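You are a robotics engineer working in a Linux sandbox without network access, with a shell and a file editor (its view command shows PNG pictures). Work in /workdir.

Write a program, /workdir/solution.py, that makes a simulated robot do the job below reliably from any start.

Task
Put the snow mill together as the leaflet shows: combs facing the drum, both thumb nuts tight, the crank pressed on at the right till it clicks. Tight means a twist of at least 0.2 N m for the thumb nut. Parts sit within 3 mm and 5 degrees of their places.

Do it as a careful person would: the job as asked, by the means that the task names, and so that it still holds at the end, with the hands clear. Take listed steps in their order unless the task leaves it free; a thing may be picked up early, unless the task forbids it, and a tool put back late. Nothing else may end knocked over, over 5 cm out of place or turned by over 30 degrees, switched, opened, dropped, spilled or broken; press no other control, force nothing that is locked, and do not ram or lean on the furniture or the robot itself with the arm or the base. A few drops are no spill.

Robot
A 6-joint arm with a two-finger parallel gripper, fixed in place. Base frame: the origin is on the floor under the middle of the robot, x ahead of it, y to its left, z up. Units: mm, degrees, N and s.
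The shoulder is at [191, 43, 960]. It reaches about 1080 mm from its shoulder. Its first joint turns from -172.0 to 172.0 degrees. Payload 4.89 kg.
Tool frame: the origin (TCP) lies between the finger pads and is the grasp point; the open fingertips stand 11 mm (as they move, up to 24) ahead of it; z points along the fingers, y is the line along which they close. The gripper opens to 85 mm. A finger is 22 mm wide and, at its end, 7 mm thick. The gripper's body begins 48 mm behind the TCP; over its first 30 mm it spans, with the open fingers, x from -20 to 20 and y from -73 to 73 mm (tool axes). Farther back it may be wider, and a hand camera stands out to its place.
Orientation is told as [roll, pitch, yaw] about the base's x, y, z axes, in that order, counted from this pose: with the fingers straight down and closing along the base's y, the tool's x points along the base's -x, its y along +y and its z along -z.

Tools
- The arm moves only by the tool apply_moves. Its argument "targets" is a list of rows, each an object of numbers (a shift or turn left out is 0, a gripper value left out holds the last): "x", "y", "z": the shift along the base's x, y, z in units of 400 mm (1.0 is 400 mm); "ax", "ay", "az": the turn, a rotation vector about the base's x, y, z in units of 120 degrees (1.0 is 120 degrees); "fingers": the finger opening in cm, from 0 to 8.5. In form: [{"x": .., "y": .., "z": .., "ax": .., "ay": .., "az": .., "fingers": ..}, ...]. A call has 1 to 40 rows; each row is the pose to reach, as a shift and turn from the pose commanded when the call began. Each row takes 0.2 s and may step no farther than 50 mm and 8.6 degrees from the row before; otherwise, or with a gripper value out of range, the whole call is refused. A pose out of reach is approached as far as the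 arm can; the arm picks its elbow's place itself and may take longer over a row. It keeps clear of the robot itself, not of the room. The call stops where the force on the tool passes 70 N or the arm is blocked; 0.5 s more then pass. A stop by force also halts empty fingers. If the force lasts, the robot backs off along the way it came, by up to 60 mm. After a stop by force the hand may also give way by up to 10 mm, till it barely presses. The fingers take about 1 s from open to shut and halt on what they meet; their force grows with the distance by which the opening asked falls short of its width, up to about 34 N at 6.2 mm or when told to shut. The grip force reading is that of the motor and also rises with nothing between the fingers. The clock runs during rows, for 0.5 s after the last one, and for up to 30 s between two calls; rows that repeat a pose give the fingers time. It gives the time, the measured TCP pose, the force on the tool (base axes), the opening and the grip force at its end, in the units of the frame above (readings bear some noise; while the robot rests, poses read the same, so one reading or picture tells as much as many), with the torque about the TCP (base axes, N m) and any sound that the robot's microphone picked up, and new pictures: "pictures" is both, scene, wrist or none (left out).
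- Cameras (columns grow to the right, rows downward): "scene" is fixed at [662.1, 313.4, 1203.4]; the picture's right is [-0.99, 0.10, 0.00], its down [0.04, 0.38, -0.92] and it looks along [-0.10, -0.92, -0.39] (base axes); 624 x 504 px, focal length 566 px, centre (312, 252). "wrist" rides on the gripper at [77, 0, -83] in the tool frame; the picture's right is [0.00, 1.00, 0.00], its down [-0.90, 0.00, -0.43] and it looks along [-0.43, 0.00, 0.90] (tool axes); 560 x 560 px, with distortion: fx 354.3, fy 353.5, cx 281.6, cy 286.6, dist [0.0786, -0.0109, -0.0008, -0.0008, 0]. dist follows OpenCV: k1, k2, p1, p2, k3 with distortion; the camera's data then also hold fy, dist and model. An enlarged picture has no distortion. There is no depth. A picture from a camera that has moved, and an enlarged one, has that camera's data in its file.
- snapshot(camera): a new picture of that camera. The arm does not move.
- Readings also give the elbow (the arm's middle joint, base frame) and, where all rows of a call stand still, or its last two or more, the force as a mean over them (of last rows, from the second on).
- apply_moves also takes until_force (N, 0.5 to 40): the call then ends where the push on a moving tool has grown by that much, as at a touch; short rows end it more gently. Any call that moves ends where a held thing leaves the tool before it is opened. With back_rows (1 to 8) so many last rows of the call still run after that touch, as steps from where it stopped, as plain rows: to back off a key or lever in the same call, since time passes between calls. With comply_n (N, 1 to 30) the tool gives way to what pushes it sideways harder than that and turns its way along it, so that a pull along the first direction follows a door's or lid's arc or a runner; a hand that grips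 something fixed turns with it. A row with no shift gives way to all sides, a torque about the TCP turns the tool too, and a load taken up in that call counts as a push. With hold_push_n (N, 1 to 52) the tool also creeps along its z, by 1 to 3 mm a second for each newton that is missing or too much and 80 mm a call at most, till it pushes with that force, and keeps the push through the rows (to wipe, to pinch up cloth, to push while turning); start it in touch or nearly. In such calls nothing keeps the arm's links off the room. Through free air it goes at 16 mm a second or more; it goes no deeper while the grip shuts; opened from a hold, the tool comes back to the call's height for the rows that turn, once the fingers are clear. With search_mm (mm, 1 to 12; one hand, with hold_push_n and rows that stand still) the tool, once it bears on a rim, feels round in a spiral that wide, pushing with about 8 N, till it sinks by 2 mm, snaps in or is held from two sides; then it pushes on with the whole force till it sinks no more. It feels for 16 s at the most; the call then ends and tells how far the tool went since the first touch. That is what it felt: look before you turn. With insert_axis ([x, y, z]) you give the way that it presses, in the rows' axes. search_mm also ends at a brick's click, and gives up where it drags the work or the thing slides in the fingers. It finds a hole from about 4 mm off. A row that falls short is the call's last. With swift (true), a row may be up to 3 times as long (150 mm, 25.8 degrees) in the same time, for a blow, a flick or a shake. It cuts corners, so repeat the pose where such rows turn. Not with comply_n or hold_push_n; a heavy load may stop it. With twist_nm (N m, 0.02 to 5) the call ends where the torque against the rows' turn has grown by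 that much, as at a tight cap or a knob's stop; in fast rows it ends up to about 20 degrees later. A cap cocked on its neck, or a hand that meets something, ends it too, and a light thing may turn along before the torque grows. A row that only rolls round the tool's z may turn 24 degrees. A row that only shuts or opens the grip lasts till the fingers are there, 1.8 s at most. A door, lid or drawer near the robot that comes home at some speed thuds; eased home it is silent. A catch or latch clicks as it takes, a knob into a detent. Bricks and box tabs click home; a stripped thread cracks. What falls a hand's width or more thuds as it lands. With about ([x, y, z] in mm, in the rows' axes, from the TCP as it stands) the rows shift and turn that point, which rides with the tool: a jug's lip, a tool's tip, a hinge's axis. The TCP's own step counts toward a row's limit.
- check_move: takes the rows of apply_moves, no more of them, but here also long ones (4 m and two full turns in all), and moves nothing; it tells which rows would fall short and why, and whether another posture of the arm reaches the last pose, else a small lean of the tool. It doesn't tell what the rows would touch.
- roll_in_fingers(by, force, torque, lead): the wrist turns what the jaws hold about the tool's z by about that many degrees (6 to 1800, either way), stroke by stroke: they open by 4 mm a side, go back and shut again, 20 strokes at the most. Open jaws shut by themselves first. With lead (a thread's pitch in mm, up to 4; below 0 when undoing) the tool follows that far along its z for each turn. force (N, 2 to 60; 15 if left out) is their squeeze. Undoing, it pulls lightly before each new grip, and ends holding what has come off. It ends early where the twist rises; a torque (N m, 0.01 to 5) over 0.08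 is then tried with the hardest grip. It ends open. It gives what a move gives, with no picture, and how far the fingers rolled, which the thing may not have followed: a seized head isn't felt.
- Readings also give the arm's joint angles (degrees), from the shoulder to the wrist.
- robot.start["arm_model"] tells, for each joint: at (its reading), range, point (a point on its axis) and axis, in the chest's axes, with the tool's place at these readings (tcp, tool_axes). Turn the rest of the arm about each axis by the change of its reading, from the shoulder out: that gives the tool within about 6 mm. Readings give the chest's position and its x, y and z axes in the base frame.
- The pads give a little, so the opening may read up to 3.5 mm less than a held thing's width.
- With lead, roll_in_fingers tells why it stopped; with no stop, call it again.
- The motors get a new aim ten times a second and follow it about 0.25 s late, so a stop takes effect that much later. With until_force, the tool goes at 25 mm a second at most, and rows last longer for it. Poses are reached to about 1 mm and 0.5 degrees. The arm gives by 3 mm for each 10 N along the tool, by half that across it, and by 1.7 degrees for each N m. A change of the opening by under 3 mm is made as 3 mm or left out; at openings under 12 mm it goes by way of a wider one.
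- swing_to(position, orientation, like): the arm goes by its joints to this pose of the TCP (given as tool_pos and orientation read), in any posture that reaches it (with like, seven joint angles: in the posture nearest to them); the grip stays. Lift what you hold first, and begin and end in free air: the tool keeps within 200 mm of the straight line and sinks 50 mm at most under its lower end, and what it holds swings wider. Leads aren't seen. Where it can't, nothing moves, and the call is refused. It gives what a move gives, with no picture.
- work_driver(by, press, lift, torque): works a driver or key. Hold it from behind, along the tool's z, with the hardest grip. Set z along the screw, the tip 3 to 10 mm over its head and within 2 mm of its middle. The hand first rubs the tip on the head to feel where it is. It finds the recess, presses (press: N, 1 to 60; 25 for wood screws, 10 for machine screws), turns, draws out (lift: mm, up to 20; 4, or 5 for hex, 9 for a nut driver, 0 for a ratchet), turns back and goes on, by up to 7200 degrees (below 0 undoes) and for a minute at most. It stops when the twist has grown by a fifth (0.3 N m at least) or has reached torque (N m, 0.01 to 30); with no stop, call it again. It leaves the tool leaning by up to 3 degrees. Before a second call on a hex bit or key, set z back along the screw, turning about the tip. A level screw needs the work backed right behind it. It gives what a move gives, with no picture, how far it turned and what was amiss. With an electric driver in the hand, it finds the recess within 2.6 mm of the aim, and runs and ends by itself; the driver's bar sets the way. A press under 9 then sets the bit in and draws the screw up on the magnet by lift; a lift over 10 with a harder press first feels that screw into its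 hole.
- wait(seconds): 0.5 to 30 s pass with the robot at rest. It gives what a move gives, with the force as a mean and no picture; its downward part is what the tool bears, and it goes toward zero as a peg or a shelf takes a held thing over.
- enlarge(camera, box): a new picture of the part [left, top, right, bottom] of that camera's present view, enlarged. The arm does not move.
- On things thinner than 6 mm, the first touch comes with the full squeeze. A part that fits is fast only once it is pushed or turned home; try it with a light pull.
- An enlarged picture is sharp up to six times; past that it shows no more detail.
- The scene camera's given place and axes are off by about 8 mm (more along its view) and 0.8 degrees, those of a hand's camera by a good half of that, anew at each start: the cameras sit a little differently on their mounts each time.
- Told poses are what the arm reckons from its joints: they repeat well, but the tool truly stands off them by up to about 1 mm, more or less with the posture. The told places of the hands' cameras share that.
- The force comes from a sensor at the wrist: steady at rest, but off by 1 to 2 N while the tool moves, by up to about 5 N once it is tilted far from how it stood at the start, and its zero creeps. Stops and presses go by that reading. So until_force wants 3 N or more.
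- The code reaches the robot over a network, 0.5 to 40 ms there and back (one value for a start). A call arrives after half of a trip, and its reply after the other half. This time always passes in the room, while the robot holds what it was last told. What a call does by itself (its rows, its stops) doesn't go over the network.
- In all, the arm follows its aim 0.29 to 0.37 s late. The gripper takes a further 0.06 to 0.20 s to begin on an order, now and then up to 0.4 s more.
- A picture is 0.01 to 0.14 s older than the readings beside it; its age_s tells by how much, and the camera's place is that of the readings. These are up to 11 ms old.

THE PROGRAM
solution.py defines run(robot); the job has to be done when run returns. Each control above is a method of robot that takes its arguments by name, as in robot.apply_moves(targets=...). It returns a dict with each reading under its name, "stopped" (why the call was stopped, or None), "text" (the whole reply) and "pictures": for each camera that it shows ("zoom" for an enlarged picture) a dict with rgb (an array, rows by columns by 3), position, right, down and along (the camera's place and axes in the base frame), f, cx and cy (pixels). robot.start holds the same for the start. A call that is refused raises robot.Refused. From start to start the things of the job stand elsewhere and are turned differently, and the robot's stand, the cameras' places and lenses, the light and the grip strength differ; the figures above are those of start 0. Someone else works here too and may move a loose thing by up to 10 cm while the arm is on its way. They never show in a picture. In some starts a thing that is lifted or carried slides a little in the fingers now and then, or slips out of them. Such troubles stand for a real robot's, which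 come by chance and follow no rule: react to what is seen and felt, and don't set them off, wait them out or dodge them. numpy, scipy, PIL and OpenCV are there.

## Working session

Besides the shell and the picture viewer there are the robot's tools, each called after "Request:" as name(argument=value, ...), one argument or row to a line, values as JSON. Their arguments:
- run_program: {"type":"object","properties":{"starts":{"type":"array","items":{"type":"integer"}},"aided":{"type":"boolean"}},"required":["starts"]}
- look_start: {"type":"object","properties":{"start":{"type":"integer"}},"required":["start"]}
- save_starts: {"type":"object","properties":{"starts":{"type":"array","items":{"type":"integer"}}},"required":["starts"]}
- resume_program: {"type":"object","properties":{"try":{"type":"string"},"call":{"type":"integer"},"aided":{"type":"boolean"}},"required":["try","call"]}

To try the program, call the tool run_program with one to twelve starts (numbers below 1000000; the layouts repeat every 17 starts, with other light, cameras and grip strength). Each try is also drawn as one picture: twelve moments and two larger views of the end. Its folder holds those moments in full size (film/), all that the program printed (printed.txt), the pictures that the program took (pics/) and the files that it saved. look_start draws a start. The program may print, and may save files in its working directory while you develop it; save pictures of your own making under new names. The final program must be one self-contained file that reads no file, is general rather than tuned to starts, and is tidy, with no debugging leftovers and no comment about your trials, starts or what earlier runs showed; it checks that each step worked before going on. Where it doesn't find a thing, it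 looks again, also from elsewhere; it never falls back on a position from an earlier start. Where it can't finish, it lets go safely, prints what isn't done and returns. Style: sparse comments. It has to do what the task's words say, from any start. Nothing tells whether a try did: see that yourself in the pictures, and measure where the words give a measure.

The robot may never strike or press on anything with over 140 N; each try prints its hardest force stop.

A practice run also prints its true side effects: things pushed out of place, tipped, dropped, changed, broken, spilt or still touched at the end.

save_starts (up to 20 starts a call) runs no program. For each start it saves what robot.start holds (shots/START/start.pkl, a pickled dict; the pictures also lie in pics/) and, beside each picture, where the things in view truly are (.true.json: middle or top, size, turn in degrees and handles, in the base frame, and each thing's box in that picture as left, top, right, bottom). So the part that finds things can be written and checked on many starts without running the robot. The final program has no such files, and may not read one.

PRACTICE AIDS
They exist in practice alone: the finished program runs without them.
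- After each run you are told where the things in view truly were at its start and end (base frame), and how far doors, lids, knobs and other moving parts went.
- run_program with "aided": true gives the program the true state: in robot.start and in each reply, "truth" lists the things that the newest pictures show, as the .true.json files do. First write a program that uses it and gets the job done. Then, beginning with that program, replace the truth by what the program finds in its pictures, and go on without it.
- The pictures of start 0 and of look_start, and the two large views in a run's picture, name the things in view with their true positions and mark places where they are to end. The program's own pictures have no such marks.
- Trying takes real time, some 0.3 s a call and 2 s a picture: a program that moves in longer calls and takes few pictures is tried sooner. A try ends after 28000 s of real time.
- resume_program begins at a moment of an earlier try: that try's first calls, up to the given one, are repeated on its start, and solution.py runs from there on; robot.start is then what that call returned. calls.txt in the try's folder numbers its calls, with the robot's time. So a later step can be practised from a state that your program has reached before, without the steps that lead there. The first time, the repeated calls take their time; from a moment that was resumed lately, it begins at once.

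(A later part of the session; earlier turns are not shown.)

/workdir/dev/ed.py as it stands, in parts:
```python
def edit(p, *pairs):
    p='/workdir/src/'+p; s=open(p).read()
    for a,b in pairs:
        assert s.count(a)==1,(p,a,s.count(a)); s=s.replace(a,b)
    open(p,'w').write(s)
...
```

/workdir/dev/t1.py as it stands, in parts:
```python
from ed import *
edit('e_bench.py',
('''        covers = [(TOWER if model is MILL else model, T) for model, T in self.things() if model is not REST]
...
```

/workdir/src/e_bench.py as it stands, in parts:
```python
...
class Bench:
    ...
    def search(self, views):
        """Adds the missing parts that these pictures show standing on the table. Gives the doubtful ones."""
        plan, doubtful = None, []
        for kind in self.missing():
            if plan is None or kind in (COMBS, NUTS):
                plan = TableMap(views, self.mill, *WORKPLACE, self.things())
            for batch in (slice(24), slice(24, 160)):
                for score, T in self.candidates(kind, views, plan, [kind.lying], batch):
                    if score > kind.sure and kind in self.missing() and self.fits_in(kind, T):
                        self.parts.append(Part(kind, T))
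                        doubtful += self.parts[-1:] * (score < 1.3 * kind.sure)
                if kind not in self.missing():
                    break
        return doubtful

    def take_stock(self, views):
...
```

Request:
run_program(
  starts=[115,132,166,183,117,118,153,154,155,156,157,158],
)

```text
start 115: the program ran to its end; ended at 72 s after 67 calls; force stops 0; side effects: none; picture: runs/049_start115/film.png
truly, at the start (base frame, mm): snow screen middle [575.0, -222.0, 751.0], turned -51.0 degrees; snow drawer middle [777.0, -376.0, 766.0], turned -50.0 degrees; brass bearing middle [643.0, -383.0, 748.0], turned 139.0 degrees; bearing keeper middle [543.0, -316.0, 750.0], turned -144.0 degrees; steel comb middle [514.0, -355.0, 770.0], turned 132.0 degrees; brass bearing middle [591.0, -360.0, 748.0], turned -31.0 degrees; bearing keeper middle [385.0, -428.0, 750.0], turned -158.0 degrees; steel comb middle [441.0, -368.0, 770.0], turned 133.0 degrees; toothed drum middle [219.0, -577.0, 773.0], turned 127.0 degrees; mill hopper middle [443.0, -713.0, 765.0], turned 140.0 degrees; hopper lid middle [269.0, -657.0, 756.0], turned -130.0 degrees; thumb nut middle [649.0, -443.0, 749.0], turned -130.0 degrees; thumb nut middle [438.0, -451.0, 749.0], turned -46.0 degrees; mill crank middle [382.0, -579.0, 751.0], turned -117.0 degrees
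truly, at the end (base frame, mm): snow screen middle [575.0, -222.0, 751.0], turned -51.0 degrees; snow drawer middle [777.0, -376.0, 766.0], turned -50.0 degrees; brass bearing middle [643.0, -383.0, 748.0], turned 139.0 degrees; bearing keeper middle [543.0, -316.0, 750.0], turned -144.0 degrees; steel comb middle [514.0, -355.0, 770.0], turned 132.0 degrees; brass bearing middle [591.0, -360.0, 748.0], turned -31.0 degrees; bearing keeper middle [385.0, -428.0, 750.0], turned -158.0 degrees; steel comb middle [441.0, -368.0, 770.0], turned 133.0 degrees; toothed drum middle [219.0, -577.0, 773.0], turned 127.0 degrees; mill hopper middle [443.0, -713.0, 765.0], turned 140.0 degrees; hopper lid middle [269.0, -657.0, 756.0], turned -130.0 degrees; thumb nut middle [649.0, -443.0, 749.0], turned -130.0 degrees; thumb nut middle [438.0, -451.0, 749.0], turned -46.0 degrees; mill crank middle [382.0, -579.0, 751.0], turned -117.0 degrees; drum rest middle [226.0, -571.0, 757.0], turned -143.0 degrees
FAILED TypeError("can't multiply sequence by non-int of type 'numpy.bool'") [('_nattempt', 2132), ('attempt', 2022), ('look_round', 1989), ('survey', 1357), ('take_stock', 1301), ('search', 1293)]
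Stopped: can't multiply sequence by non-int of type 'numpy.bool'. Not fitted: drawer, screen, right bearing, left bearing, back comb, front comb, drum, right keeper, left keeper, hopper, back thumb nut, front thumb nut, crank, lid
cpu 10

start 132: the program ran to its end; ended at 73 s after 67 calls; force stops 0; side effects: none; picture: runs/049_start132/film.png
truly, at the start (base frame, mm): snow screen middle [575.0, -223.0, 751.0], turned -51.0 degrees; snow drawer middle [777.0, -376.0, 766.0], turned -50.0 degrees; brass bearing middle [643.0, -384.0, 748.0], turned 139.0 degrees; bearing keeper middle [543.0, -317.0, 750.0], turned -144.0 degrees; steel comb middle [514.0, -355.0, 770.0], turned 132.0 degrees; brass bearing middle [591.0, -360.0, 748.0], turned -31.0 degrees; bearing keeper middle [385.0, -428.0, 750.0], turned -158.0 degrees; steel comb middle [441.0, -368.0, 770.0], turned 133.0 degrees; toothed drum middle [219.0, -577.0, 773.0], turned 127.0 degrees; mill hopper middle [443.0, -713.0, 765.0], turned 140.0 degrees; hopper lid middle [268.0, -657.0, 756.0], turned -130.0 degrees; thumb nut middle [649.0, -444.0, 749.0], turned -130.0 degrees; thumb nut middle [437.0, -451.0, 749.0], turned -46.0 degrees; mill crank middle [382.0, -579.0, 751.0], turned -117.0 degrees; drum rest middle [226.0, -571.0, 757.0], turned -143.0 degrees
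truly, at the end (base frame, mm): snow screen middle [575.0, -223.0, 751.0], turned -51.0 degrees; snow drawer middle [777.0, -376.0, 766.0], turned -50.0 degrees; brass bearing middle [643.0, -384.0, 748.0], turned 139.0 degrees; bearing keeper middle [543.0, -317.0, 750.0], turned -144.0 degrees; steel comb middle [514.0, -355.0, 770.0], turned 132.0 degrees; brass bearing middle [591.0, -360.0, 748.0], turned -31.0 degrees; bearing keeper middle [385.0, -428.0, 750.0], turned -158.0 degrees; steel comb middle [441.0, -368.0, 770.0], turned 133.0 degrees; toothed drum middle [219.0, -577.0, 773.0], turned 127.0 degrees; mill hopper middle [443.0, -713.0, 765.0], turned 140.0 degrees; hopper lid middle [268.0, -657.0, 756.0], turned -130.0 degrees; thumb nut middle [649.0, -444.0, 749.0], turned -130.0 degrees; thumb nut middle [437.0, -451.0, 749.0], turned -46.0 degrees; mill crank middle [382.0, -579.0, 751.0], turned -117.0 degrees; drum rest middle [226.0, -571.0, 757.0], turned -143.0 degrees
FAILED TypeError("can't multiply sequence by non-int of type 'numpy.bool'") [('_nattempt', 2132), ('attempt', 2022), ('look_round', 1989), ('survey', 1357), ('take_stock', 1301), ('search', 1293)]
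Stopped: can't multiply sequence by non-int of type 'numpy.bool'. Not fitted: drawer, screen, right bearing, left bearing, back comb, front comb, drum, right keeper, left keeper, hopper, back thumb nut, front thumb nut, crank, lid
cpu 10

start 166: the program ran to its end; ended at 75 s after 67 calls; force stops 0; side effects: none; picture: runs/049_start166/film.png
truly, at the start (base frame, mm): snow screen middle [575.0, -223.0, 751.0], turned -51.0 degrees; snow drawer middle [777.0, -376.0, 766.0], turned -50.0 degrees; brass bearing middle [643.0, -384.0, 748.0], turned 139.0 degrees; bearing keeper middle [543.0, -317.0, 750.0], turned -144.0 degrees; steel comb middle [514.0, -355.0, 770.0], turned 132.0 degrees; brass bearing middle [591.0, -360.0, 748.0], turned -31.0 degrees; bearing keeper middle [385.0, -428.0, 750.0], turned -158.0 degrees; steel comb middle [441.0, -368.0, 770.0], turned 133.0 degrees; toothed drum middle [219.0, -577.0, 773.0], turned 127.0 degrees; mill hopper middle [443.0, -713.0, 765.0], turned 140.0 degrees; hopper lid middle [268.0, -657.0, 756.0], turned -130.0 degrees; thumb nut middle [649.0, -444.0, 749.0], turned -130.0 degrees; thumb nut middle [437.0, -451.0, 749.0], turned -46.0 degrees; mill crank middle [382.0, -579.0, 751.0], turned -117.0 degrees; turntable platter middle [856.0, -191.0, 756.0], turned 45.0 degrees; speed knob middle [849.0, 35.0, 750.0], turned 45.0 degrees
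truly, at the end (base frame, mm): snow screen middle [575.0, -223.0, 751.0], turned -51.0 degrees; snow drawer middle [777.0, -376.0, 766.0], turned -50.0 degrees; brass bearing middle [643.0, -384.0, 748.0], turned 139.0 degrees; bearing keeper middle [543.0, -317.0, 750.0], turned -144.0 degrees; steel comb middle [514.0, -355.0, 770.0], turned 132.0 degrees; bearing keeper middle [385.0, -428.0, 750.0], turned -158.0 degrees; steel comb middle [441.0, -368.0, 770.0], turned 133.0 degrees; toothed drum middle [219.0, -577.0, 773.0], turned 127.0 degrees; mill hopper middle [443.0, -713.0, 765.0], turned 140.0 degrees; hopper lid middle [268.0, -657.0, 756.0], turned -130.0 degrees; thumb nut middle [649.0, -444.0, 749.0], turned -130.0 degrees; thumb nut middle [437.0, -451.0, 749.0], turned -46.0 degrees; mill crank middle [382.0, -579.0, 751.0], turned -117.0 degrees; drum rest middle [226.0, -571.0, 757.0], turned -143.0 degrees
FAILED TypeError("can't multiply sequence by non-int of type 'numpy.bool'") [('_nattempt', 2132), ('attempt', 2022), ('look_round', 1989), ('survey', 1357), ('take_stock', 1301), ('search', 1293)]
Stopped: can't multiply sequence by non-int of type 'numpy.bool'. Not fitted: drawer, screen, right bearing, left bearing, back comb, front comb, drum, right keeper, left keeper, hopper, back thumb nut, front thumb nut, crank, lid
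cpu 10

start 183: the program ran to its end; ended at 71 s after 67 calls; force stops 0; side effects: none; picture: runs/049_start183/film.png
truly, at the start (base frame, mm): snow screen middle [575.0, -222.0, 751.0], turned -51.0 degrees; snow drawer middle [777.0, -376.0, 766.0], turned -50.0 degrees; brass bearing middle [643.0, -383.0, 748.0], turned 139.0 degrees; bearing keeper middle [543.0, -316.0, 750.0], turned -144.0 degrees; steel comb middle [514.0, -355.0, 770.0], turned 132.0 degrees; brass bearing middle [591.0, -360.0, 748.0], turned -31.0 degrees; bearing keeper middle [385.0, -428.0, 750.0], turned -158.0 degrees; steel comb middle [441.0, -368.0, 770.0], turned 133.0 degrees; toothed drum middle [219.0, -577.0, 773.0], turned 127.0 degrees; mill hopper middle [443.0, -713.0, 765.0], turned 140.0 degrees; hopper lid middle [269.0, -657.0, 756.0], turned -130.0 degrees; thumb nut middle [649.0, -443.0, 749.0], turned -130.0 degrees; thumb nut middle [438.0, -451.0, 749.0], turned -46.0 degrees; mill crank middle [382.0, -579.0, 751.0], turned -117.0 degrees
truly, at the end (base frame, mm): snow screen middle [575.0, -222.0, 751.0], turned -51.0 degrees; snow drawer middle [777.0, -376.0, 766.0], turned -50.0 degrees; brass bearing middle [643.0, -383.0, 748.0], turned 139.0 degrees; bearing keeper middle [543.0, -316.0, 750.0], turned -144.0 degrees; steel comb middle [514.0, -355.0, 770.0], turned 132.0 degrees; brass bearing middle [591.0, -360.0, 748.0], turned -31.0 degrees; bearing keeper middle [385.0, -428.0, 750.0], turned -158.0 degrees; steel comb middle [441.0, -368.0, 770.0], turned 133.0 degrees; toothed drum middle [219.0, -577.0, 773.0], turned 127.0 degrees; mill hopper middle [443.0, -713.0, 765.0], turned 140.0 degrees; hopper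 lid middle [269.0, -657.0, 756.0], turned -130.0 degrees; thumb nut middle [649.0, -443.0, 749.0], turned -130.0 degrees; thumb nut middle [438.0, -451.0, 749.0], turned -46.0 degrees; mill crank middle [382.0, -579.0, 751.0], turned -117.0 degrees; drum rest middle [226.0, -571.0, 757.0], turned -143.0 degrees
FAILED TypeError("can't multiply sequence by non-int of type 'numpy.bool'") [('_nattempt', 2132), ('attempt', 2022), ('look_round', 1989), ('survey', 1357), ('take_stock', 1301), ('search', 1293)]
Stopped: can't multiply sequence by non-int of type 'numpy.bool'. Not fitted: drawer, screen, right bearing, left bearing, back comb, front comb, drum, right keeper, left keeper, hopper, back thumb nut, front thumb nut, crank, lid
cpu 10

start 117: the program ran to its end; ended at 78 s after 70 calls; force stops 0; side effects: none; picture: runs/049_start117/film.png
truly, at the start (base frame, mm): snow screen middle [626.0, -652.0, 751.0], turned -75.0 degrees; snow drawer middle [493.0, -840.0, 766.0], turned -122.0 degrees; brass bearing middle [483.0, -709.0, 748.0], turned -115.0 degrees; bearing keeper middle [543.0, -570.0, 750.0], turned 125.0 degrees; steel comb middle [521.0, -456.0, 770.0], turned -42.0 degrees; brass bearing middle [533.0, -736.0, 748.0], turned -136.0 degrees; bearing keeper middle [235.0, -636.0, 750.0], turned -145.0 degrees; steel comb middle [445.0, -397.0, 770.0], turned -91.0 degrees; toothed drum middle [346.0, -284.0, 773.0], turned 46.0 degrees; mill hopper middle [179.0, -482.0, 765.0], turned 51.0 degrees; hopper lid middle [213.0, -327.0, 756.0], turned 151.0 degrees; thumb nut middle [490.0, -517.0, 749.0], turned -164.0 degrees; thumb nut middle [427.0, -488.0, 749.0], turned 55.0 degrees; mill crank middle [300.0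, -413.0, 751.0], turned 140.0 degrees; light switch rocker middle [-166.0, -662.0, 1193.0], turned to 7.0 degrees (shut -7.0, open 7.0); leaflet middle [115.0, -728.0, 873.0], turned 139.0 degrees
truly, at the end (base frame, mm): snow screen middle [626.0, -652.0, 751.0], turned -75.0 degrees; snow drawer middle [493.0, -840.0, 766.0], turned -122.0 degrees; brass bearing middle [483.0, -709.0, 748.0], turned -115.0 degrees; bearing keeper middle [543.0, -570.0, 750.0], turned 125.0 degrees; steel comb middle [521.0, -456.0, 770.0], turned -42.0 degrees; brass bearing middle [533.0, -736.0, 748.0], turned -136.0 degrees; steel comb middle [445.0, -397.0, 770.0], turned -91.0 degrees; toothed drum middle [346.0, -284.0, 773.0], turned 46.0 degrees; mill hopper middle [179.0, -482.0, 765.0], turned 51.0 degrees; hopper lid middle [213.0, -327.0, 756.0], turned 151.0 degrees; thumb nut middle [490.0, -517.0, 749.0], turned -164.0 degrees; thumb nut middle [427.0, -488.0, 749.0], turned 55.0 degrees; mill crank middle [300.0, -413.0, 751.0], turned 140.0 degrees; drum rest middle [353.0, -289.0, 757.0], turned 136.0 degrees
truly, parts that move: light switch rocker turns from -7 (shut) to 7 (open) degrees: 7 at the start, 7 to 7 on the way, 7 at the end
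FAILED TypeError("can't multiply sequence by non-int of type 'numpy.bool'") [('_nattempt', 2132), ('attempt', 2022), ('look_round', 1989), ('survey', 1357), ('take_stock', 1301), ('search', 1293)]
Stopped: can't multiply sequence by non-int of type 'numpy.bool'. Not fitted: drawer, screen, right bearing, left bearing, back comb, front comb, drum, right keeper, left keeper, hopper, back thumb nut, front thumb nut, crank, lid
cpu 10

start 118: the program ran to its end; ended at 71 s after 67 calls; force stops 0; side effects: none; picture: runs/049_start118/film.png
truly, at the start (base frame, mm): snow screen middle [532.0, -250.0, 751.0], turned -118.0 degrees; snow drawer middle [630.0, -522.0, 766.0], turned -36.0 degrees; brass bearing middle [505.0, -687.0, 748.0], turned 121.0 degrees; bearing keeper middle [630.0, -393.0, 750.0], turned -174.0 degrees; steel comb middle [431.0, -384.0, 770.0], turned -75.0 degrees; brass bearing middle [531.0, -465.0, 748.0], turned -136.0 degrees; bearing keeper middle [734.0, -479.0, 750.0], turned 111.0 degrees; steel comb middle [248.0, -444.0, 770.0], turned 16.0 degrees; toothed drum middle [175.0, -549.0, 773.0], turned 137.0 degrees; mill hopper middle [337.0, -800.0, 765.0], turned 90.0 degrees; hopper lid middle [170.0, -696.0, 756.0], turned -97.0 degrees; thumb nut middle [312.0, -476.0, 749.0], turned -47.0 degrees; thumb nut middle [334.0, -531.0, 749.0], turned 15.0 degrees; mill crank middle [262.0, -609.0, 751.0], turned -116.0 degrees
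truly, at the end (base frame, mm): snow screen middle [532.0, -250.0, 751.0], turned -118.0 degrees; snow drawer middle [630.0, -522.0, 766.0], turned -36.0 degrees; brass bearing middle [505.0, -687.0, 748.0], turned 121.0 degrees; bearing keeper middle [630.0, -393.0, 750.0], turned -174.0 degrees; steel comb middle [431.0, -384.0, 770.0], turned -75.0 degrees; brass bearing middle [531.0, -465.0, 748.0], turned -136.0 degrees; bearing keeper middle [734.0, -479.0, 750.0], turned 111.0 degrees; steel comb middle [248.0, -444.0, 770.0], turned 16.0 degrees; toothed drum middle [175.0, -549.0, 773.0], turned 137.0 degrees; mill hopper middle [337.0, -800.0, 765.0], turned 90.0 degrees; hopper lid middle [170.0, -696.0, 756.0], turned -97.0 degrees; thumb nut middle [312.0, -476.0, 749.0], turned -47.0 degrees; thumb nut middle [334.0, -531.0, 749.0], turned 15.0 degrees; mill crank middle [262.0, -609.0, 751.0], turned -116.0 degrees; drum rest middle [180.0, -542.0, 757.0], turned -133.0 degrees
FAILED TypeError("can't multiply sequence by non-int of type 'numpy.bool'") [('_nattempt', 2132), ('attempt', 2022), ('look_round', 1989), ('survey', 1357), ('take_stock', 1301), ('search', 1293)]
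Stopped: can't multiply sequence by non-int of type 'numpy.bool'. Not fitted: drawer, screen, right bearing, left bearing, back comb, front comb, drum, right keeper, left keeper, hopper, back thumb nut, front thumb nut, crank, lid
cpu 10

start 153: the program ran to its end; ended at 78 s after 67 calls; force stops 0; side effects: none; picture: runs/049_start153/film.png
truly, at the start (base frame, mm): snow screen middle [646.0, -268.0, 751.0], turned -97.0 degrees; snow drawer middle [756.0, -569.0, 766.0], turned -155.0 degrees; brass bearing middle [670.0, -425.0, 748.0], turned -57.0 degrees; bearing keeper middle [739.0, -392.0, 750.0], turned 155.0 degrees; steel comb middle [457.0, -439.0, 770.0], turned 162.0 degrees; brass bearing middle [676.0, -683.0, 748.0], turned 47.0 degrees; bearing keeper middle [836.0, -455.0, 750.0], turned 129.0 degrees; steel comb middle [359.0, -514.0, 770.0], turned 154.0 degrees; toothed drum middle [254.0, -593.0, 773.0], turned 123.0 degrees; mill hopper middle [501.0, -763.0, 765.0], turned -126.0 degrees; hopper lid middle [327.0, -705.0, 756.0], turned -121.0 degrees; thumb nut middle [569.0, -450.0, 749.0], turned -160.0 degrees; thumb nut middle [445.0, -519.0, 749.0], turned 1.0 degrees; mill crank middle [422.0, -620.0, 751.0], turned -125.0 degrees; drum rest middle [261.0, -587.0, 757.0], turned -147.0 degrees
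truly, at the end (base frame, mm): snow screen middle [646.0, -268.0, 751.0], turned -97.0 degrees; snow drawer middle [756.0, -569.0, 766.0], turned -155.0 degrees; brass bearing middle [670.0, -425.0, 748.0], turned -57.0 degrees; bearing keeper middle [739.0, -392.0, 750.0], turned 155.0 degrees; steel comb middle [457.0, -439.0, 770.0], turned 162.0 degrees; brass bearing middle [676.0, -683.0, 748.0], turned 47.0 degrees; bearing keeper middle [836.0, -455.0, 750.0], turned 129.0 degrees; steel comb middle [359.0, -514.0, 770.0], turned 154.0 degrees; toothed drum middle [254.0, -593.0, 773.0], turned 123.0 degrees; mill hopper middle [501.0, -763.0, 765.0], turned -126.0 degrees; hopper lid middle [327.0, -705.0, 756.0], turned -121.0 degrees; thumb nut middle [569.0, -450.0, 749.0], turned -160.0 degrees; thumb nut middle [445.0, -519.0, 749.0], turned 1.0 degrees; mill crank middle [422.0, -620.0, 751.0], turned -125.0 degrees; drum rest middle [261.0, -587.0, 757.0], turned -147.0 degrees
FAILED TypeError("can't multiply sequence by non-int of type 'numpy.bool'") [('_nattempt', 2132), ('attempt', 2022), ('look_round', 1989), ('survey', 1357), ('take_stock', 1301), ('search', 1293)]
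Stopped: can't multiply sequence by non-int of type 'numpy.bool'. Not fitted: drawer, screen, right bearing, left bearing, back comb, front comb, drum, right keeper, left keeper, hopper, back thumb nut, front thumb nut, crank, lid
cpu 10

start 154: the program ran to its end; ended at 75 s after 67 calls; force stops 0; side effects: none; picture: runs/049_start154/film.png
truly, at the start (base frame, mm): snow screen middle [354.0, -430.0, 751.0], turned 109.0 degrees; snow drawer middle [492.0, -709.0, 766.0], turned 38.0 degrees; brass bearing middle [490.0, -468.0, 748.0], turned 45.0 degrees; bearing keeper middle [564.0, -632.0, 750.0], turned -43.0 degrees; steel comb middle [239.0, -531.0, 770.0], turned -124.0 degrees; brass bearing middle [256.0, -703.0, 748.0], turned -77.0 degrees; bearing keeper middle [588.0, -495.0, 750.0], turned 91.0 degrees; steel comb middle [154.0, -601.0, 770.0], turned -131.0 degrees; toothed drum middle [27.0, -672.0, 773.0], turned 128.0 degrees; mill hopper middle [269.0, -848.0, 765.0], turned -50.0 degrees; hopper lid middle [84.0, -767.0, 756.0], turned 151.0 degrees; thumb nut middle [454.0, -577.0, 749.0], turned -179.0 degrees; thumb nut middle [419.0, -517.0, 749.0], turned 113.0 degrees; mill crank middle [166.0, -684.0, 751.0], turned -137.0 degrees; drum rest middle [34.0, -666.0, 757.0], turned -142.0 degrees
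truly, at the end (base frame, mm): snow screen middle [354.0, -430.0, 751.0], turned 109.0 degrees; snow drawer middle [492.0, -709.0, 766.0], turned 38.0 degrees; brass bearing middle [490.0, -468.0, 748.0], turned 45.0 degrees; bearing keeper middle [564.0, -632.0, 750.0], turned -43.0 degrees; steel comb middle [239.0, -531.0, 770.0], turned -124.0 degrees; brass bearing middle [256.0, -703.0, 748.0], turned -77.0 degrees; bearing keeper middle [588.0, -495.0, 750.0], turned 91.0 degrees; steel comb middle [154.0, -601.0, 770.0], turned -131.0 degrees; toothed drum middle [27.0, -672.0, 773.0], turned 128.0 degrees; mill hopper middle [269.0, -848.0, 765.0], turned -50.0 degrees; hopper lid middle [84.0, -767.0, 756.0], turned 151.0 degrees; thumb nut middle [454.0, -577.0, 749.0], turned -179.0 degrees; thumb nut middle [419.0, -517.0, 749.0], turned 113.0 degrees; mill crank middle [166.0, -684.0, 751.0], turned -137.0 degrees; drum rest middle [34.0, -666.0, 757.0], turned -142.0 degrees
FAILED TypeError("can't multiply sequence by non-int of type 'numpy.bool'") [('_nattempt', 2132), ('attempt', 2022), ('look_round', 1989), ('survey', 1357), ('take_stock', 1301), ('search', 1293)]
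Stopped: can't multiply sequence by non-int of type 'numpy.bool'. Not fitted: drawer, screen, right bearing, left bearing, back comb, front comb, drum, right keeper, left keeper, hopper, back thumb nut, front thumb nut, crank, lid
cpu 10

start 155: the program ran to its end; ended at 75 s after 67 calls; force stops 0; side effects: none; picture: runs/049_start155/film.png
truly, at the start (base frame, mm): snow screen middle [556.0, -205.0, 751.0], turned -46.0 degrees; snow drawer middle [684.0, -353.0, 766.0], turned 18.0 degrees; brass bearing middle [298.0, -414.0, 748.0], turned 21.0 degrees; bearing keeper middle [603.0, -425.0, 750.0], turned -49.0 degrees; steel comb middle [445.0, -351.0, 770.0], turned -31.0 degrees; brass bearing middle [631.0, -239.0, 748.0], turned 152.0 degrees; bearing keeper middle [494.0, -291.0, 750.0], turned -47.0 degrees; steel comb middle [357.0, -375.0, 770.0], turned -11.0 degrees; toothed drum middle [129.0, -581.0, 773.0], turned 129.0 degrees; mill hopper middle [367.0, -799.0, 765.0], turned -61.0 degrees; hopper lid middle [252.0, -697.0, 756.0], turned -138.0 degrees; thumb nut middle [417.0, -424.0, 749.0], turned 77.0 degrees; thumb nut middle [372.0, -488.0, 749.0], turned -3.0 degrees; mill crank middle [358.0, -614.0, 751.0], turned -132.0 degrees
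truly, at the end (base frame, mm): snow screen middle [556.0, -205.0, 751.0], turned -46.0 degrees; snow drawer middle [684.0, -353.0, 766.0], turned 18.0 degrees; brass bearing middle [298.0, -414.0, 748.0], turned 21.0 degrees; bearing keeper middle [603.0, -425.0, 750.0], turned -49.0 degrees; steel comb middle [445.0, -351.0, 770.0], turned -31.0 degrees; brass bearing middle [631.0, -239.0, 748.0], turned 152.0 degrees; bearing keeper middle [494.0, -291.0, 750.0], turned -47.0 degrees; steel comb middle [357.0, -375.0, 770.0], turned -11.0 degrees; toothed drum middle [129.0, -581.0, 773.0], turned 129.0 degrees; mill hopper middle [367.0, -799.0, 765.0], turned -61.0 degrees; hopper lid middle [252.0, -697.0, 756.0], turned -138.0 degrees; thumb nut middle [417.0, -424.0, 749.0], turned 77.0 degrees; thumb nut middle [372.0, -488.0, 749.0], turned -3.0 degrees; mill crank middle [358.0, -614.0, 751.0], turned -132.0 degrees; drum rest middle [135.0, -574.0, 757.0], turned -141.0 degrees
FAILED TypeError("can't multiply sequence by non-int of type 'numpy.bool'") [('_nattempt', 2132), ('attempt', 2022), ('look_round', 1989), ('survey', 1357), ('take_stock', 1301), ('search', 1293)]
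Stopped: can't multiply sequence by non-int of type 'numpy.bool'. Not fitted: drawer, screen, right bearing, left bearing, back comb, front comb, drum, right keeper, left keeper, hopper, back thumb nut, front thumb nut, crank, lid
cpu 10

start 156: the program ran to its end; ended at 74 s after 67 calls; force stops 0; side effects: none; picture: runs/049_start156/film.png
truly, at the start (base frame, mm): snow screen middle [586.0, -295.0, 751.0], turned -153.0 degrees; snow drawer middle [655.0, -488.0, 766.0], turned -76.0 degrees; brass bearing middle [779.0, -539.0, 748.0], turned -148.0 degrees; bearing keeper middle [515.0, -365.0, 750.0], turned 54.0 degrees; steel comb middle [380.0, -428.0, 770.0], turned -122.0 degrees; brass bearing middle [466.0, -308.0, 748.0], turned -112.0 degrees; bearing keeper middle [644.0, -646.0, 750.0], turned -159.0 degrees; steel comb middle [302.0, -491.0, 770.0], turned -179.0 degrees; toothed drum middle [200.0, -570.0, 773.0], turned 133.0 degrees; mill hopper middle [419.0, -773.0, 765.0], turned 118.0 degrees; hopper lid middle [239.0, -699.0, 756.0], turned -130.0 degrees; thumb nut middle [526.0, -434.0, 749.0], turned 69.0 degrees; thumb nut middle [464.0, -398.0, 749.0], turned 175.0 degrees; mill crank middle [350.0, -624.0, 751.0], turned -131.0 degrees; drum rest middle [206.0, -563.0, 757.0], turned -137.0 degrees
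truly, at the end (base frame, mm): snow screen middle [586.0, -295.0, 751.0], turned -153.0 degrees; snow drawer middle [655.0, -488.0, 766.0], turned -76.0 degrees; brass bearing middle [779.0, -539.0, 748.0], turned -148.0 degrees; bearing keeper middle [515.0, -365.0, 750.0], turned 54.0 degrees; steel comb middle [380.0, -428.0, 770.0], turned -122.0 degrees; brass bearing middle [466.0, -308.0, 748.0], turned -112.0 degrees; bearing keeper middle [644.0, -646.0, 750.0], turned -159.0 degrees; steel comb middle [302.0, -491.0, 770.0], turned -179.0 degrees; toothed drum middle [200.0, -570.0, 773.0], turned 133.0 degrees; mill hopper middle [419.0, -773.0, 765.0], turned 118.0 degrees; hopper lid middle [239.0, -699.0, 756.0], turned -130.0 degrees; thumb nut middle [526.0, -434.0, 749.0], turned 69.0 degrees; thumb nut middle [464.0, -398.0, 749.0], turned 175.0 degrees; mill crank middle [350.0, -624.0, 751.0], turned -131.0 degrees; drum rest middle [206.0, -563.0, 757.0], turned -137.0 degrees
FAILED TypeError("can't multiply sequence by non-int of type 'numpy.bool'") [('_nattempt', 2132), ('attempt', 2022), ('look_round', 1989), ('survey', 1357), ('take_stock', 1301), ('search', 1293)]
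Stopped: can't multiply sequence by non-int of type 'numpy.bool'. Not fitted: drawer, screen, right bearing, left bearing, back comb, front comb, drum, right keeper, left keeper, hopper, back thumb nut, front thumb nut, crank, lid
cpu 10

start 157: the program ran to its end; ended at 75 s after 67 calls; force stops 0; side effects: none; picture: runs/049_start157/film.png
truly, at the start (base frame, mm): snow screen middle [620.0, -495.0, 751.0], turned -127.0 degrees; snow drawer middle [736.0, -613.0, 766.0], turned -147.0 degrees; brass bearing middle [590.0, -335.0, 748.0], turned -126.0 degrees; bearing keeper middle [572.0, -569.0, 750.0], turned 144.0 degrees; steel comb middle [424.0, -531.0, 770.0], turned -132.0 degrees; brass bearing middle [666.0, -354.0, 748.0], turned -98.0 degrees; bearing keeper middle [842.0, -485.0, 750.0], turned 52.0 degrees; steel comb middle [346.0, -612.0, 770.0], turned -135.0 degrees; toothed drum middle [218.0, -720.0, 773.0], turned 129.0 degrees; mill hopper middle [435.0, -913.0, 765.0], turned -50.0 degrees; hopper lid middle [289.0, -837.0, 756.0], turned 44.0 degrees; thumb nut middle [512.0, -513.0, 749.0], turned -29.0 degrees; thumb nut middle [426.0, -590.0, 749.0], turned 43.0 degrees; mill crank middle [375.0, -756.0, 751.0], turned -130.0 degrees
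truly, at the end (base frame, mm): snow screen middle [620.0, -495.0, 751.0], turned -127.0 degrees; snow drawer middle [736.0, -613.0, 766.0], turned -147.0 degrees; brass bearing middle [590.0, -335.0, 748.0], turned -126.0 degrees; bearing keeper middle [572.0, -569.0, 750.0], turned 144.0 degrees; steel comb middle [424.0, -531.0, 770.0], turned -132.0 degrees; brass bearing middle [666.0, -354.0, 748.0], turned -98.0 degrees; bearing keeper middle [842.0, -485.0, 750.0], turned 52.0 degrees; steel comb middle [346.0, -612.0, 770.0], turned -135.0 degrees; toothed drum middle [218.0, -720.0, 773.0], turned 129.0 degrees; mill hopper middle [435.0, -913.0, 765.0], turned -50.0 degrees; hopper lid middle [289.0, -837.0, 756.0], turned 44.0 degrees; thumb nut middle [512.0, -513.0, 749.0], turned -29.0 degrees; thumb nut middle [426.0, -590.0, 749.0], turned 43.0 degrees; mill crank middle [375.0, -756.0, 751.0], turned -130.0 degrees; drum rest middle [224.0, -714.0, 757.0], turned -141.0 degrees
FAILED TypeError("can't multiply sequence by non-int of type 'numpy.bool'") [('_nattempt', 2132), ('attempt', 2022), ('look_round', 1989), ('survey', 1357), ('take_stock', 1301), ('search', 1293)]
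Stopped: can't multiply sequence by non-int of type 'numpy.bool'. Not fitted: drawer, screen, right bearing, left bearing, back comb, front comb, drum, right keeper, left keeper, hopper, back thumb nut, front thumb nut, crank, lid
cpu 10

start 158: the program ran to its end; ended at 73 s after 67 calls; force stops 0; side effects: none; picture: runs/049_start158/film.png
truly, at the start (base frame, mm): snow screen middle [611.0, -330.0, 751.0], turned 64.0 degrees; snow drawer middle [622.0, -529.0, 766.0], turned 140.0 degrees; brass bearing middle [501.0, -428.0, 748.0], turned 59.0 degrees; bearing keeper middle [469.0, -372.0, 750.0], turned -132.0 degrees; steel comb middle [345.0, -408.0, 770.0], turned -135.0 degrees; brass bearing middle [397.0, -434.0, 748.0], turned -107.0 degrees; bearing keeper middle [423.0, -270.0, 750.0], turned -89.0 degrees; steel comb middle [268.0, -476.0, 770.0], turned -30.0 degrees; toothed drum middle [157.0, -539.0, 773.0], turned 134.0 degrees; mill hopper middle [353.0, -775.0, 765.0], turned 18.0 degrees; hopper lid middle [152.0, -728.0, 756.0], turned 131.0 degrees; thumb nut middle [505.0, -515.0, 749.0], turned -34.0 degrees; thumb nut middle [363.0, -500.0, 749.0], turned 67.0 degrees; mill crank middle [251.0, -618.0, 751.0], turned -130.0 degrees; drum rest middle [163.0, -532.0, 757.0], turned -136.0 degrees
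truly, at the end (base frame, mm): snow screen middle [611.0, -330.0, 751.0], turned 64.0 degrees; snow drawer middle [622.0, -529.0, 766.0], turned 140.0 degrees; brass bearing middle [501.0, -428.0, 748.0], turned 59.0 degrees; bearing keeper middle [469.0, -372.0, 750.0], turned -132.0 degrees; steel comb middle [345.0, -408.0, 770.0], turned -135.0 degrees; brass bearing middle [397.0, -434.0, 748.0], turned -107.0 degrees; bearing keeper middle [423.0, -270.0, 750.0], turned -89.0 degrees; steel comb middle [268.0, -476.0, 770.0], turned -30.0 degrees; toothed drum middle [157.0, -539.0, 773.0], turned 134.0 degrees; mill hopper middle [353.0, -775.0, 765.0], turned 18.0 degrees; hopper lid middle [152.0, -728.0, 756.0], turned 131.0 degrees; thumb nut middle [505.0, -515.0, 749.0], turned -34.0 degrees; thumb nut middle [363.0, -500.0, 749.0], turned 67.0 degrees; mill crank middle [251.0, -618.0, 751.0], turned -130.0 degrees; drum rest middle [163.0, -532.0, 757.0], turned -136.0 degrees
FAILED TypeError("can't multiply sequence by non-int of type 'numpy.bool'") [('_nattempt', 2132), ('attempt', 2022), ('look_round', 1989), ('survey', 1357), ('take_stock', 1301), ('search', 1293)]
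Stopped: can't multiply sequence by non-int of type 'numpy.bool'. Not fitted: drawer, screen, right bearing, left bearing, back comb, front comb, drum, right keeper, left keeper, hopper, back thumb nut, front thumb nut, crank, lid
cpu 10
```

```bash
cd /workdir/dev; cat > /tmp/e.py <<'E'
from ed import edit
edit('e_bench.py',("""        plan, doubtful = None, []
""","""        plan, finds = None, []
"""),("""                        doubtful += self.parts[-1:] * (score < 1.3 * kind.sure)
""","""                        finds.append((score, self.parts[-1]))
"""),("""        return doubtful
""","""        return [part for score, part in finds if score < 1.3 * part.kind.sure]
"""))
E
./py /tmp/e.py; cd ..; ./build.sh
```

```text
2133 solution.py
```

Request:
run_program(
  starts=[115,132],
)

```text
start 115: the program ran to its end; ended at 1438 s after 846 calls; force stops 0; side effects: none; picture: runs/050_start115/film.png
truly, at the start (base frame, mm): snow screen middle [575.0, -222.0, 751.0], turned -51.0 degrees; snow drawer middle [777.0, -376.0, 766.0], turned -50.0 degrees; brass bearing middle [643.0, -383.0, 748.0], turned 139.0 degrees; bearing keeper middle [543.0, -316.0, 750.0], turned -144.0 degrees; steel comb middle [514.0, -355.0, 770.0], turned 132.0 degrees; brass bearing middle [591.0, -360.0, 748.0], turned -31.0 degrees; bearing keeper middle [385.0, -428.0, 750.0], turned -158.0 degrees; steel comb middle [441.0, -368.0, 770.0], turned 133.0 degrees; toothed drum middle [219.0, -577.0, 773.0], turned 127.0 degrees; mill hopper middle [443.0, -713.0, 765.0], turned 140.0 degrees; hopper lid middle [269.0, -657.0, 756.0], turned -130.0 degrees; thumb nut middle [649.0, -443.0, 749.0], turned -130.0 degrees; thumb nut middle [438.0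, -451.0, 749.0], turned -46.0 degrees; mill crank middle [382.0, -579.0, 751.0], turned -117.0 degrees
truly, at the end (base frame, mm): snow screen middle [547.0, -532.0, 817.0], turned -135.0 degrees; snow drawer middle [548.0, -534.0, 772.0], turned -135.0 degrees; bearing keeper middle [588.0, -508.0, 850.0], turned -135.0 degrees; brass bearing middle [588.0, -508.0, 832.0], turned 45.0 degrees; toothed drum middle [549.0, -547.0, 840.0], turned 135.0 degrees; mill hopper middle [554.0, -540.0, 885.0], turned -135.0 degrees; hopper lid middle [554.0, -541.0, 918.0], turned -135.0 degrees; thumb nut middle [527.0, -459.0, 873.0], turned -148.0 degrees; thumb nut middle [583.0, -623.0, 873.0], turned -74.0 degrees; mill crank middle [491.0, -606.0, 808.0], turned -42.0 degrees; leaflet middle [799.0, -639.0, 873.0], turned -132.0 degrees
   ! the drawer was missed by the fingers (call 125, view 24)
cpu 78

start 132: the program ran to its end; ended at 1477 s after 893 calls; force stops 0; side effects: none; picture: runs/050_start132/film.png
truly, at the start (base frame, mm): snow screen middle [575.0, -223.0, 751.0], turned -51.0 degrees; snow drawer middle [777.0, -376.0, 766.0], turned -50.0 degrees; brass bearing middle [643.0, -384.0, 748.0], turned 139.0 degrees; bearing keeper middle [543.0, -317.0, 750.0], turned -144.0 degrees; steel comb middle [514.0, -355.0, 770.0], turned 132.0 degrees; brass bearing middle [591.0, -360.0, 748.0], turned -31.0 degrees; bearing keeper middle [385.0, -428.0, 750.0], turned -158.0 degrees; steel comb middle [441.0, -368.0, 770.0], turned 133.0 degrees; toothed drum middle [219.0, -577.0, 773.0], turned 127.0 degrees; mill hopper middle [443.0, -713.0, 765.0], turned 140.0 degrees; hopper lid middle [268.0, -657.0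, 756.0], turned -130.0 degrees; thumb nut middle [649.0, -444.0, 749.0], turned -130.0 degrees; thumb nut middle [437.0, -451.0, 749.0], turned -46.0 degrees; mill crank middle [382.0, -579.0, 751.0], turned -117.0 degrees; drum rest middle [226.0, -571.0, 757.0], turned -143.0 degrees
truly, at the end (base frame, mm): snow screen middle [547.0, -532.0, 817.0], turned -135.0 degrees; snow drawer middle [548.0, -534.0, 772.0], turned -135.0 degrees; brass bearing middle [588.0, -508.0, 832.0], turned -135.0 degrees; bearing keeper middle [588.0, -508.0, 850.0], turned -135.0 degrees; toothed drum middle [549.0, -547.0, 840.0], turned 135.0 degrees; mill hopper middle [554.0, -542.0, 885.0], turned -135.0 degrees; hopper lid middle [555.0, -541.0, 918.0], turned -135.0 degrees; thumb nut middle [583.0, -623.0, 873.0], turned -175.0 degrees; thumb nut middle [527.0, -459.0, 873.0], turned -39.0 degrees; mill crank middle [491.0, -606.0, 808.0], turned -44.0 degrees; leaflet middle [799.0, -639.0, 873.0], turned -132.0 degrees
   ! the thumb nut was missed by the fingers (call 97, view 21)
   ! the arm stopped short: stopped in row 3: the held thing left the tool; the commanded pose is now the measured one (call 784, view 76)
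   ! the crank slipped out of the fingers (call 784, view 76)
cpu 90
```

```bash
cd /workdir; grep -n "review\|search\|park\|fetch\|!" runs/050_start115/log.txt | head -60; echo; grep -n "review\|park\|fetch\|!" runs/050_start132/log.txt | head -70; head -30 runs/050_start115/search.txt
```

```text
2:  review comb 0.56 [-0.19  0.06 -0.1   0.01  0.   -0.01]
3:  review comb 0.05 [ 1.68  0.38 -0.   -0.    0.01 -4.  ]
4:  review keeper 0.57 [ 0.32 -0.16  0.19  0.    0.   -0.2 ]
5:  review comb 0.62 [ 0.02 -0.35 -0.16 -0.01  0.    0.29]
7:park thumb nut [-240. -100.    0.    0.    0.    0.] 0.0 0 [ 0.  0. 18.] 27.2
11:fetch drawer 1.7 0 28
14:   ! the drawer was missed by the fingers (call 125, view 24)
15:  review screen 0.76 [ 1.39 -0.39  0.03 -0.   -0.    0.03]
16:  review thumb nut 0.81 [ 0.4  -0.2  -0.06  0.    0.   -2.07]
17:  review bearing 0.59 [-0.11 -0.12  0.   -0.    0.    0.03]
18:  review bearing 0.55 [-0.28 -0.36 -0.    0.   -0.   -0.42]
20:fetch drawer 3.2 0 28
29:fetch screen 1.7 0 27.2
38:fetch bearing 0.4 0 35.2
46:fetch bearing 0.3 0 35.2
54:fetch comb 0.3 0 20
62:fetch comb 0.5 0 20
70:fetch drum 0.1 0 85.0
78:fetch keeper 0.0 0 35.2
86:fetch keeper 0.0 0 35.2
95:fetch hopper 0.2 0 85.0
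103:fetch thumb nut 0.0 0 43.2
124:fetch thumb nut 0.0 0 43.2
144:fetch crank 2.8 3 85.0
155:fetch lid 0.1 0 37.6

2:  review drum rest 0.69 [ 0.21  0.28  0.11 -0.    0.01  0.02]
3:  review comb 0.57 [ 0.28 -0.22 -0.12  0.01  0.01  0.17]
4:  review bearing 0.67 [-0.24  0.21  0.01 -0.   -0.    0.14]
6:park thumb nut [-240. -100.    0.    0.    0.    0.] 0.1 0 [ 0.  0. 18.] 27.2
9:   ! the thumb nut was missed by the fingers (call 97, view 21)
10:  review crank 0.61 [ 0.48 -0.29  0.08 -0.03  0.02 -0.75]
11:  review comb 0.54 [ 0.52 -0.55  0.15  0.01 -0.01  0.25]
12:  review comb 0.5 [ 0.02 -0.27  0.13  0.   -0.    0.05]
13:  review bearing 0.59 [-0.31  0.92 -0.09 -0.    0.    0.23]
14:  review keeper 0.68 [-0.92 -0.82  0.13 -0.   -0.    0.14]
15:  review keeper 0.53 [ 0.28  0.6   0.06  0.   -0.   -0.09]
17:fetch drawer 1.7 0 28
26:fetch screen 1.7 0 27.2
35:fetch bearing 0.3 0 35.2
43:fetch bearing 0.4 0 35.2
51:fetch comb 0.3 0 20
63:fetch comb 0.5 0 20
71:fetch drum 0.1 0 85.0
79:fetch keeper 0.1 0 35.2
89:fetch keeper 0.1 0 35.2
97:fetch hopper 0.2 0 85.0
105:fetch thumb nut 0.0 0 43.2
125:fetch thumb nut 0.1 0 43.2
145:fetch crank 2.8 3 85.0
149:   ! the arm stopped short: stopped in row 3: the held thing left the tool; the commanded pose is now the measured one (call 784, view 76)
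150:   ! the crank slipped out of the fingers (call 784, view 76)
151:  review lid 0.96 [ 0.96 -0.62  0.33  0.    0.01 -0.1 ]
152:  review drum rest 0.78 [-0.52  0.34  0.13  0.01 -0.   -0.03]
154:fetch crank 2.8 3 85.0
165:fetch lid 0.1 0 37.6
  search hopper 6 [[0.79 0.38 0.38 0.36 0.28]
 [1.   1.   1.   1.   1.  ]]

  search lid 6 [[0.93 0.31 0.29 0.28 0.28]
 [1.   1.   1.   1.   1.  ]]

  search drawer 6 [[0.89 0.89 0.89 0.43 0.43]
 [1.   1.   1.   1.   1.  ]]

  search screen 6 [[0.88 0.88 0.88 0.33 0.33]
 [1.   1.   1.   1.   1.  ]]

  search drum rest 6 [[0.56 0.34 0.32 0.31 0.26]
 [1.   1.   1.   1.   1.  ]]

  search drum 6 [[0.47 0.46 0.25 0.21 0.21]
 [1.   1.   1.   1.   1.  ]]

  search crank 6 [[0.64 0.49 0.35 0.26 0.23]
 [1.   1.   1.   1.   1.  ]]

  search comb 6 [[0.5  0.45 0.42 0.38 0.38]
 [1.   1.   1.   1.   1.  ]]

  search thumb nut 6 [[0.89 0.48 0.42 0.36 0.34]
 [1.   1.   1.   1.   1.  ]]

  search thumb nut 6 [[0.12 0.11 0.11 0.11 0.11]
 [1.   1.   1.   1.   1.  ]]
```

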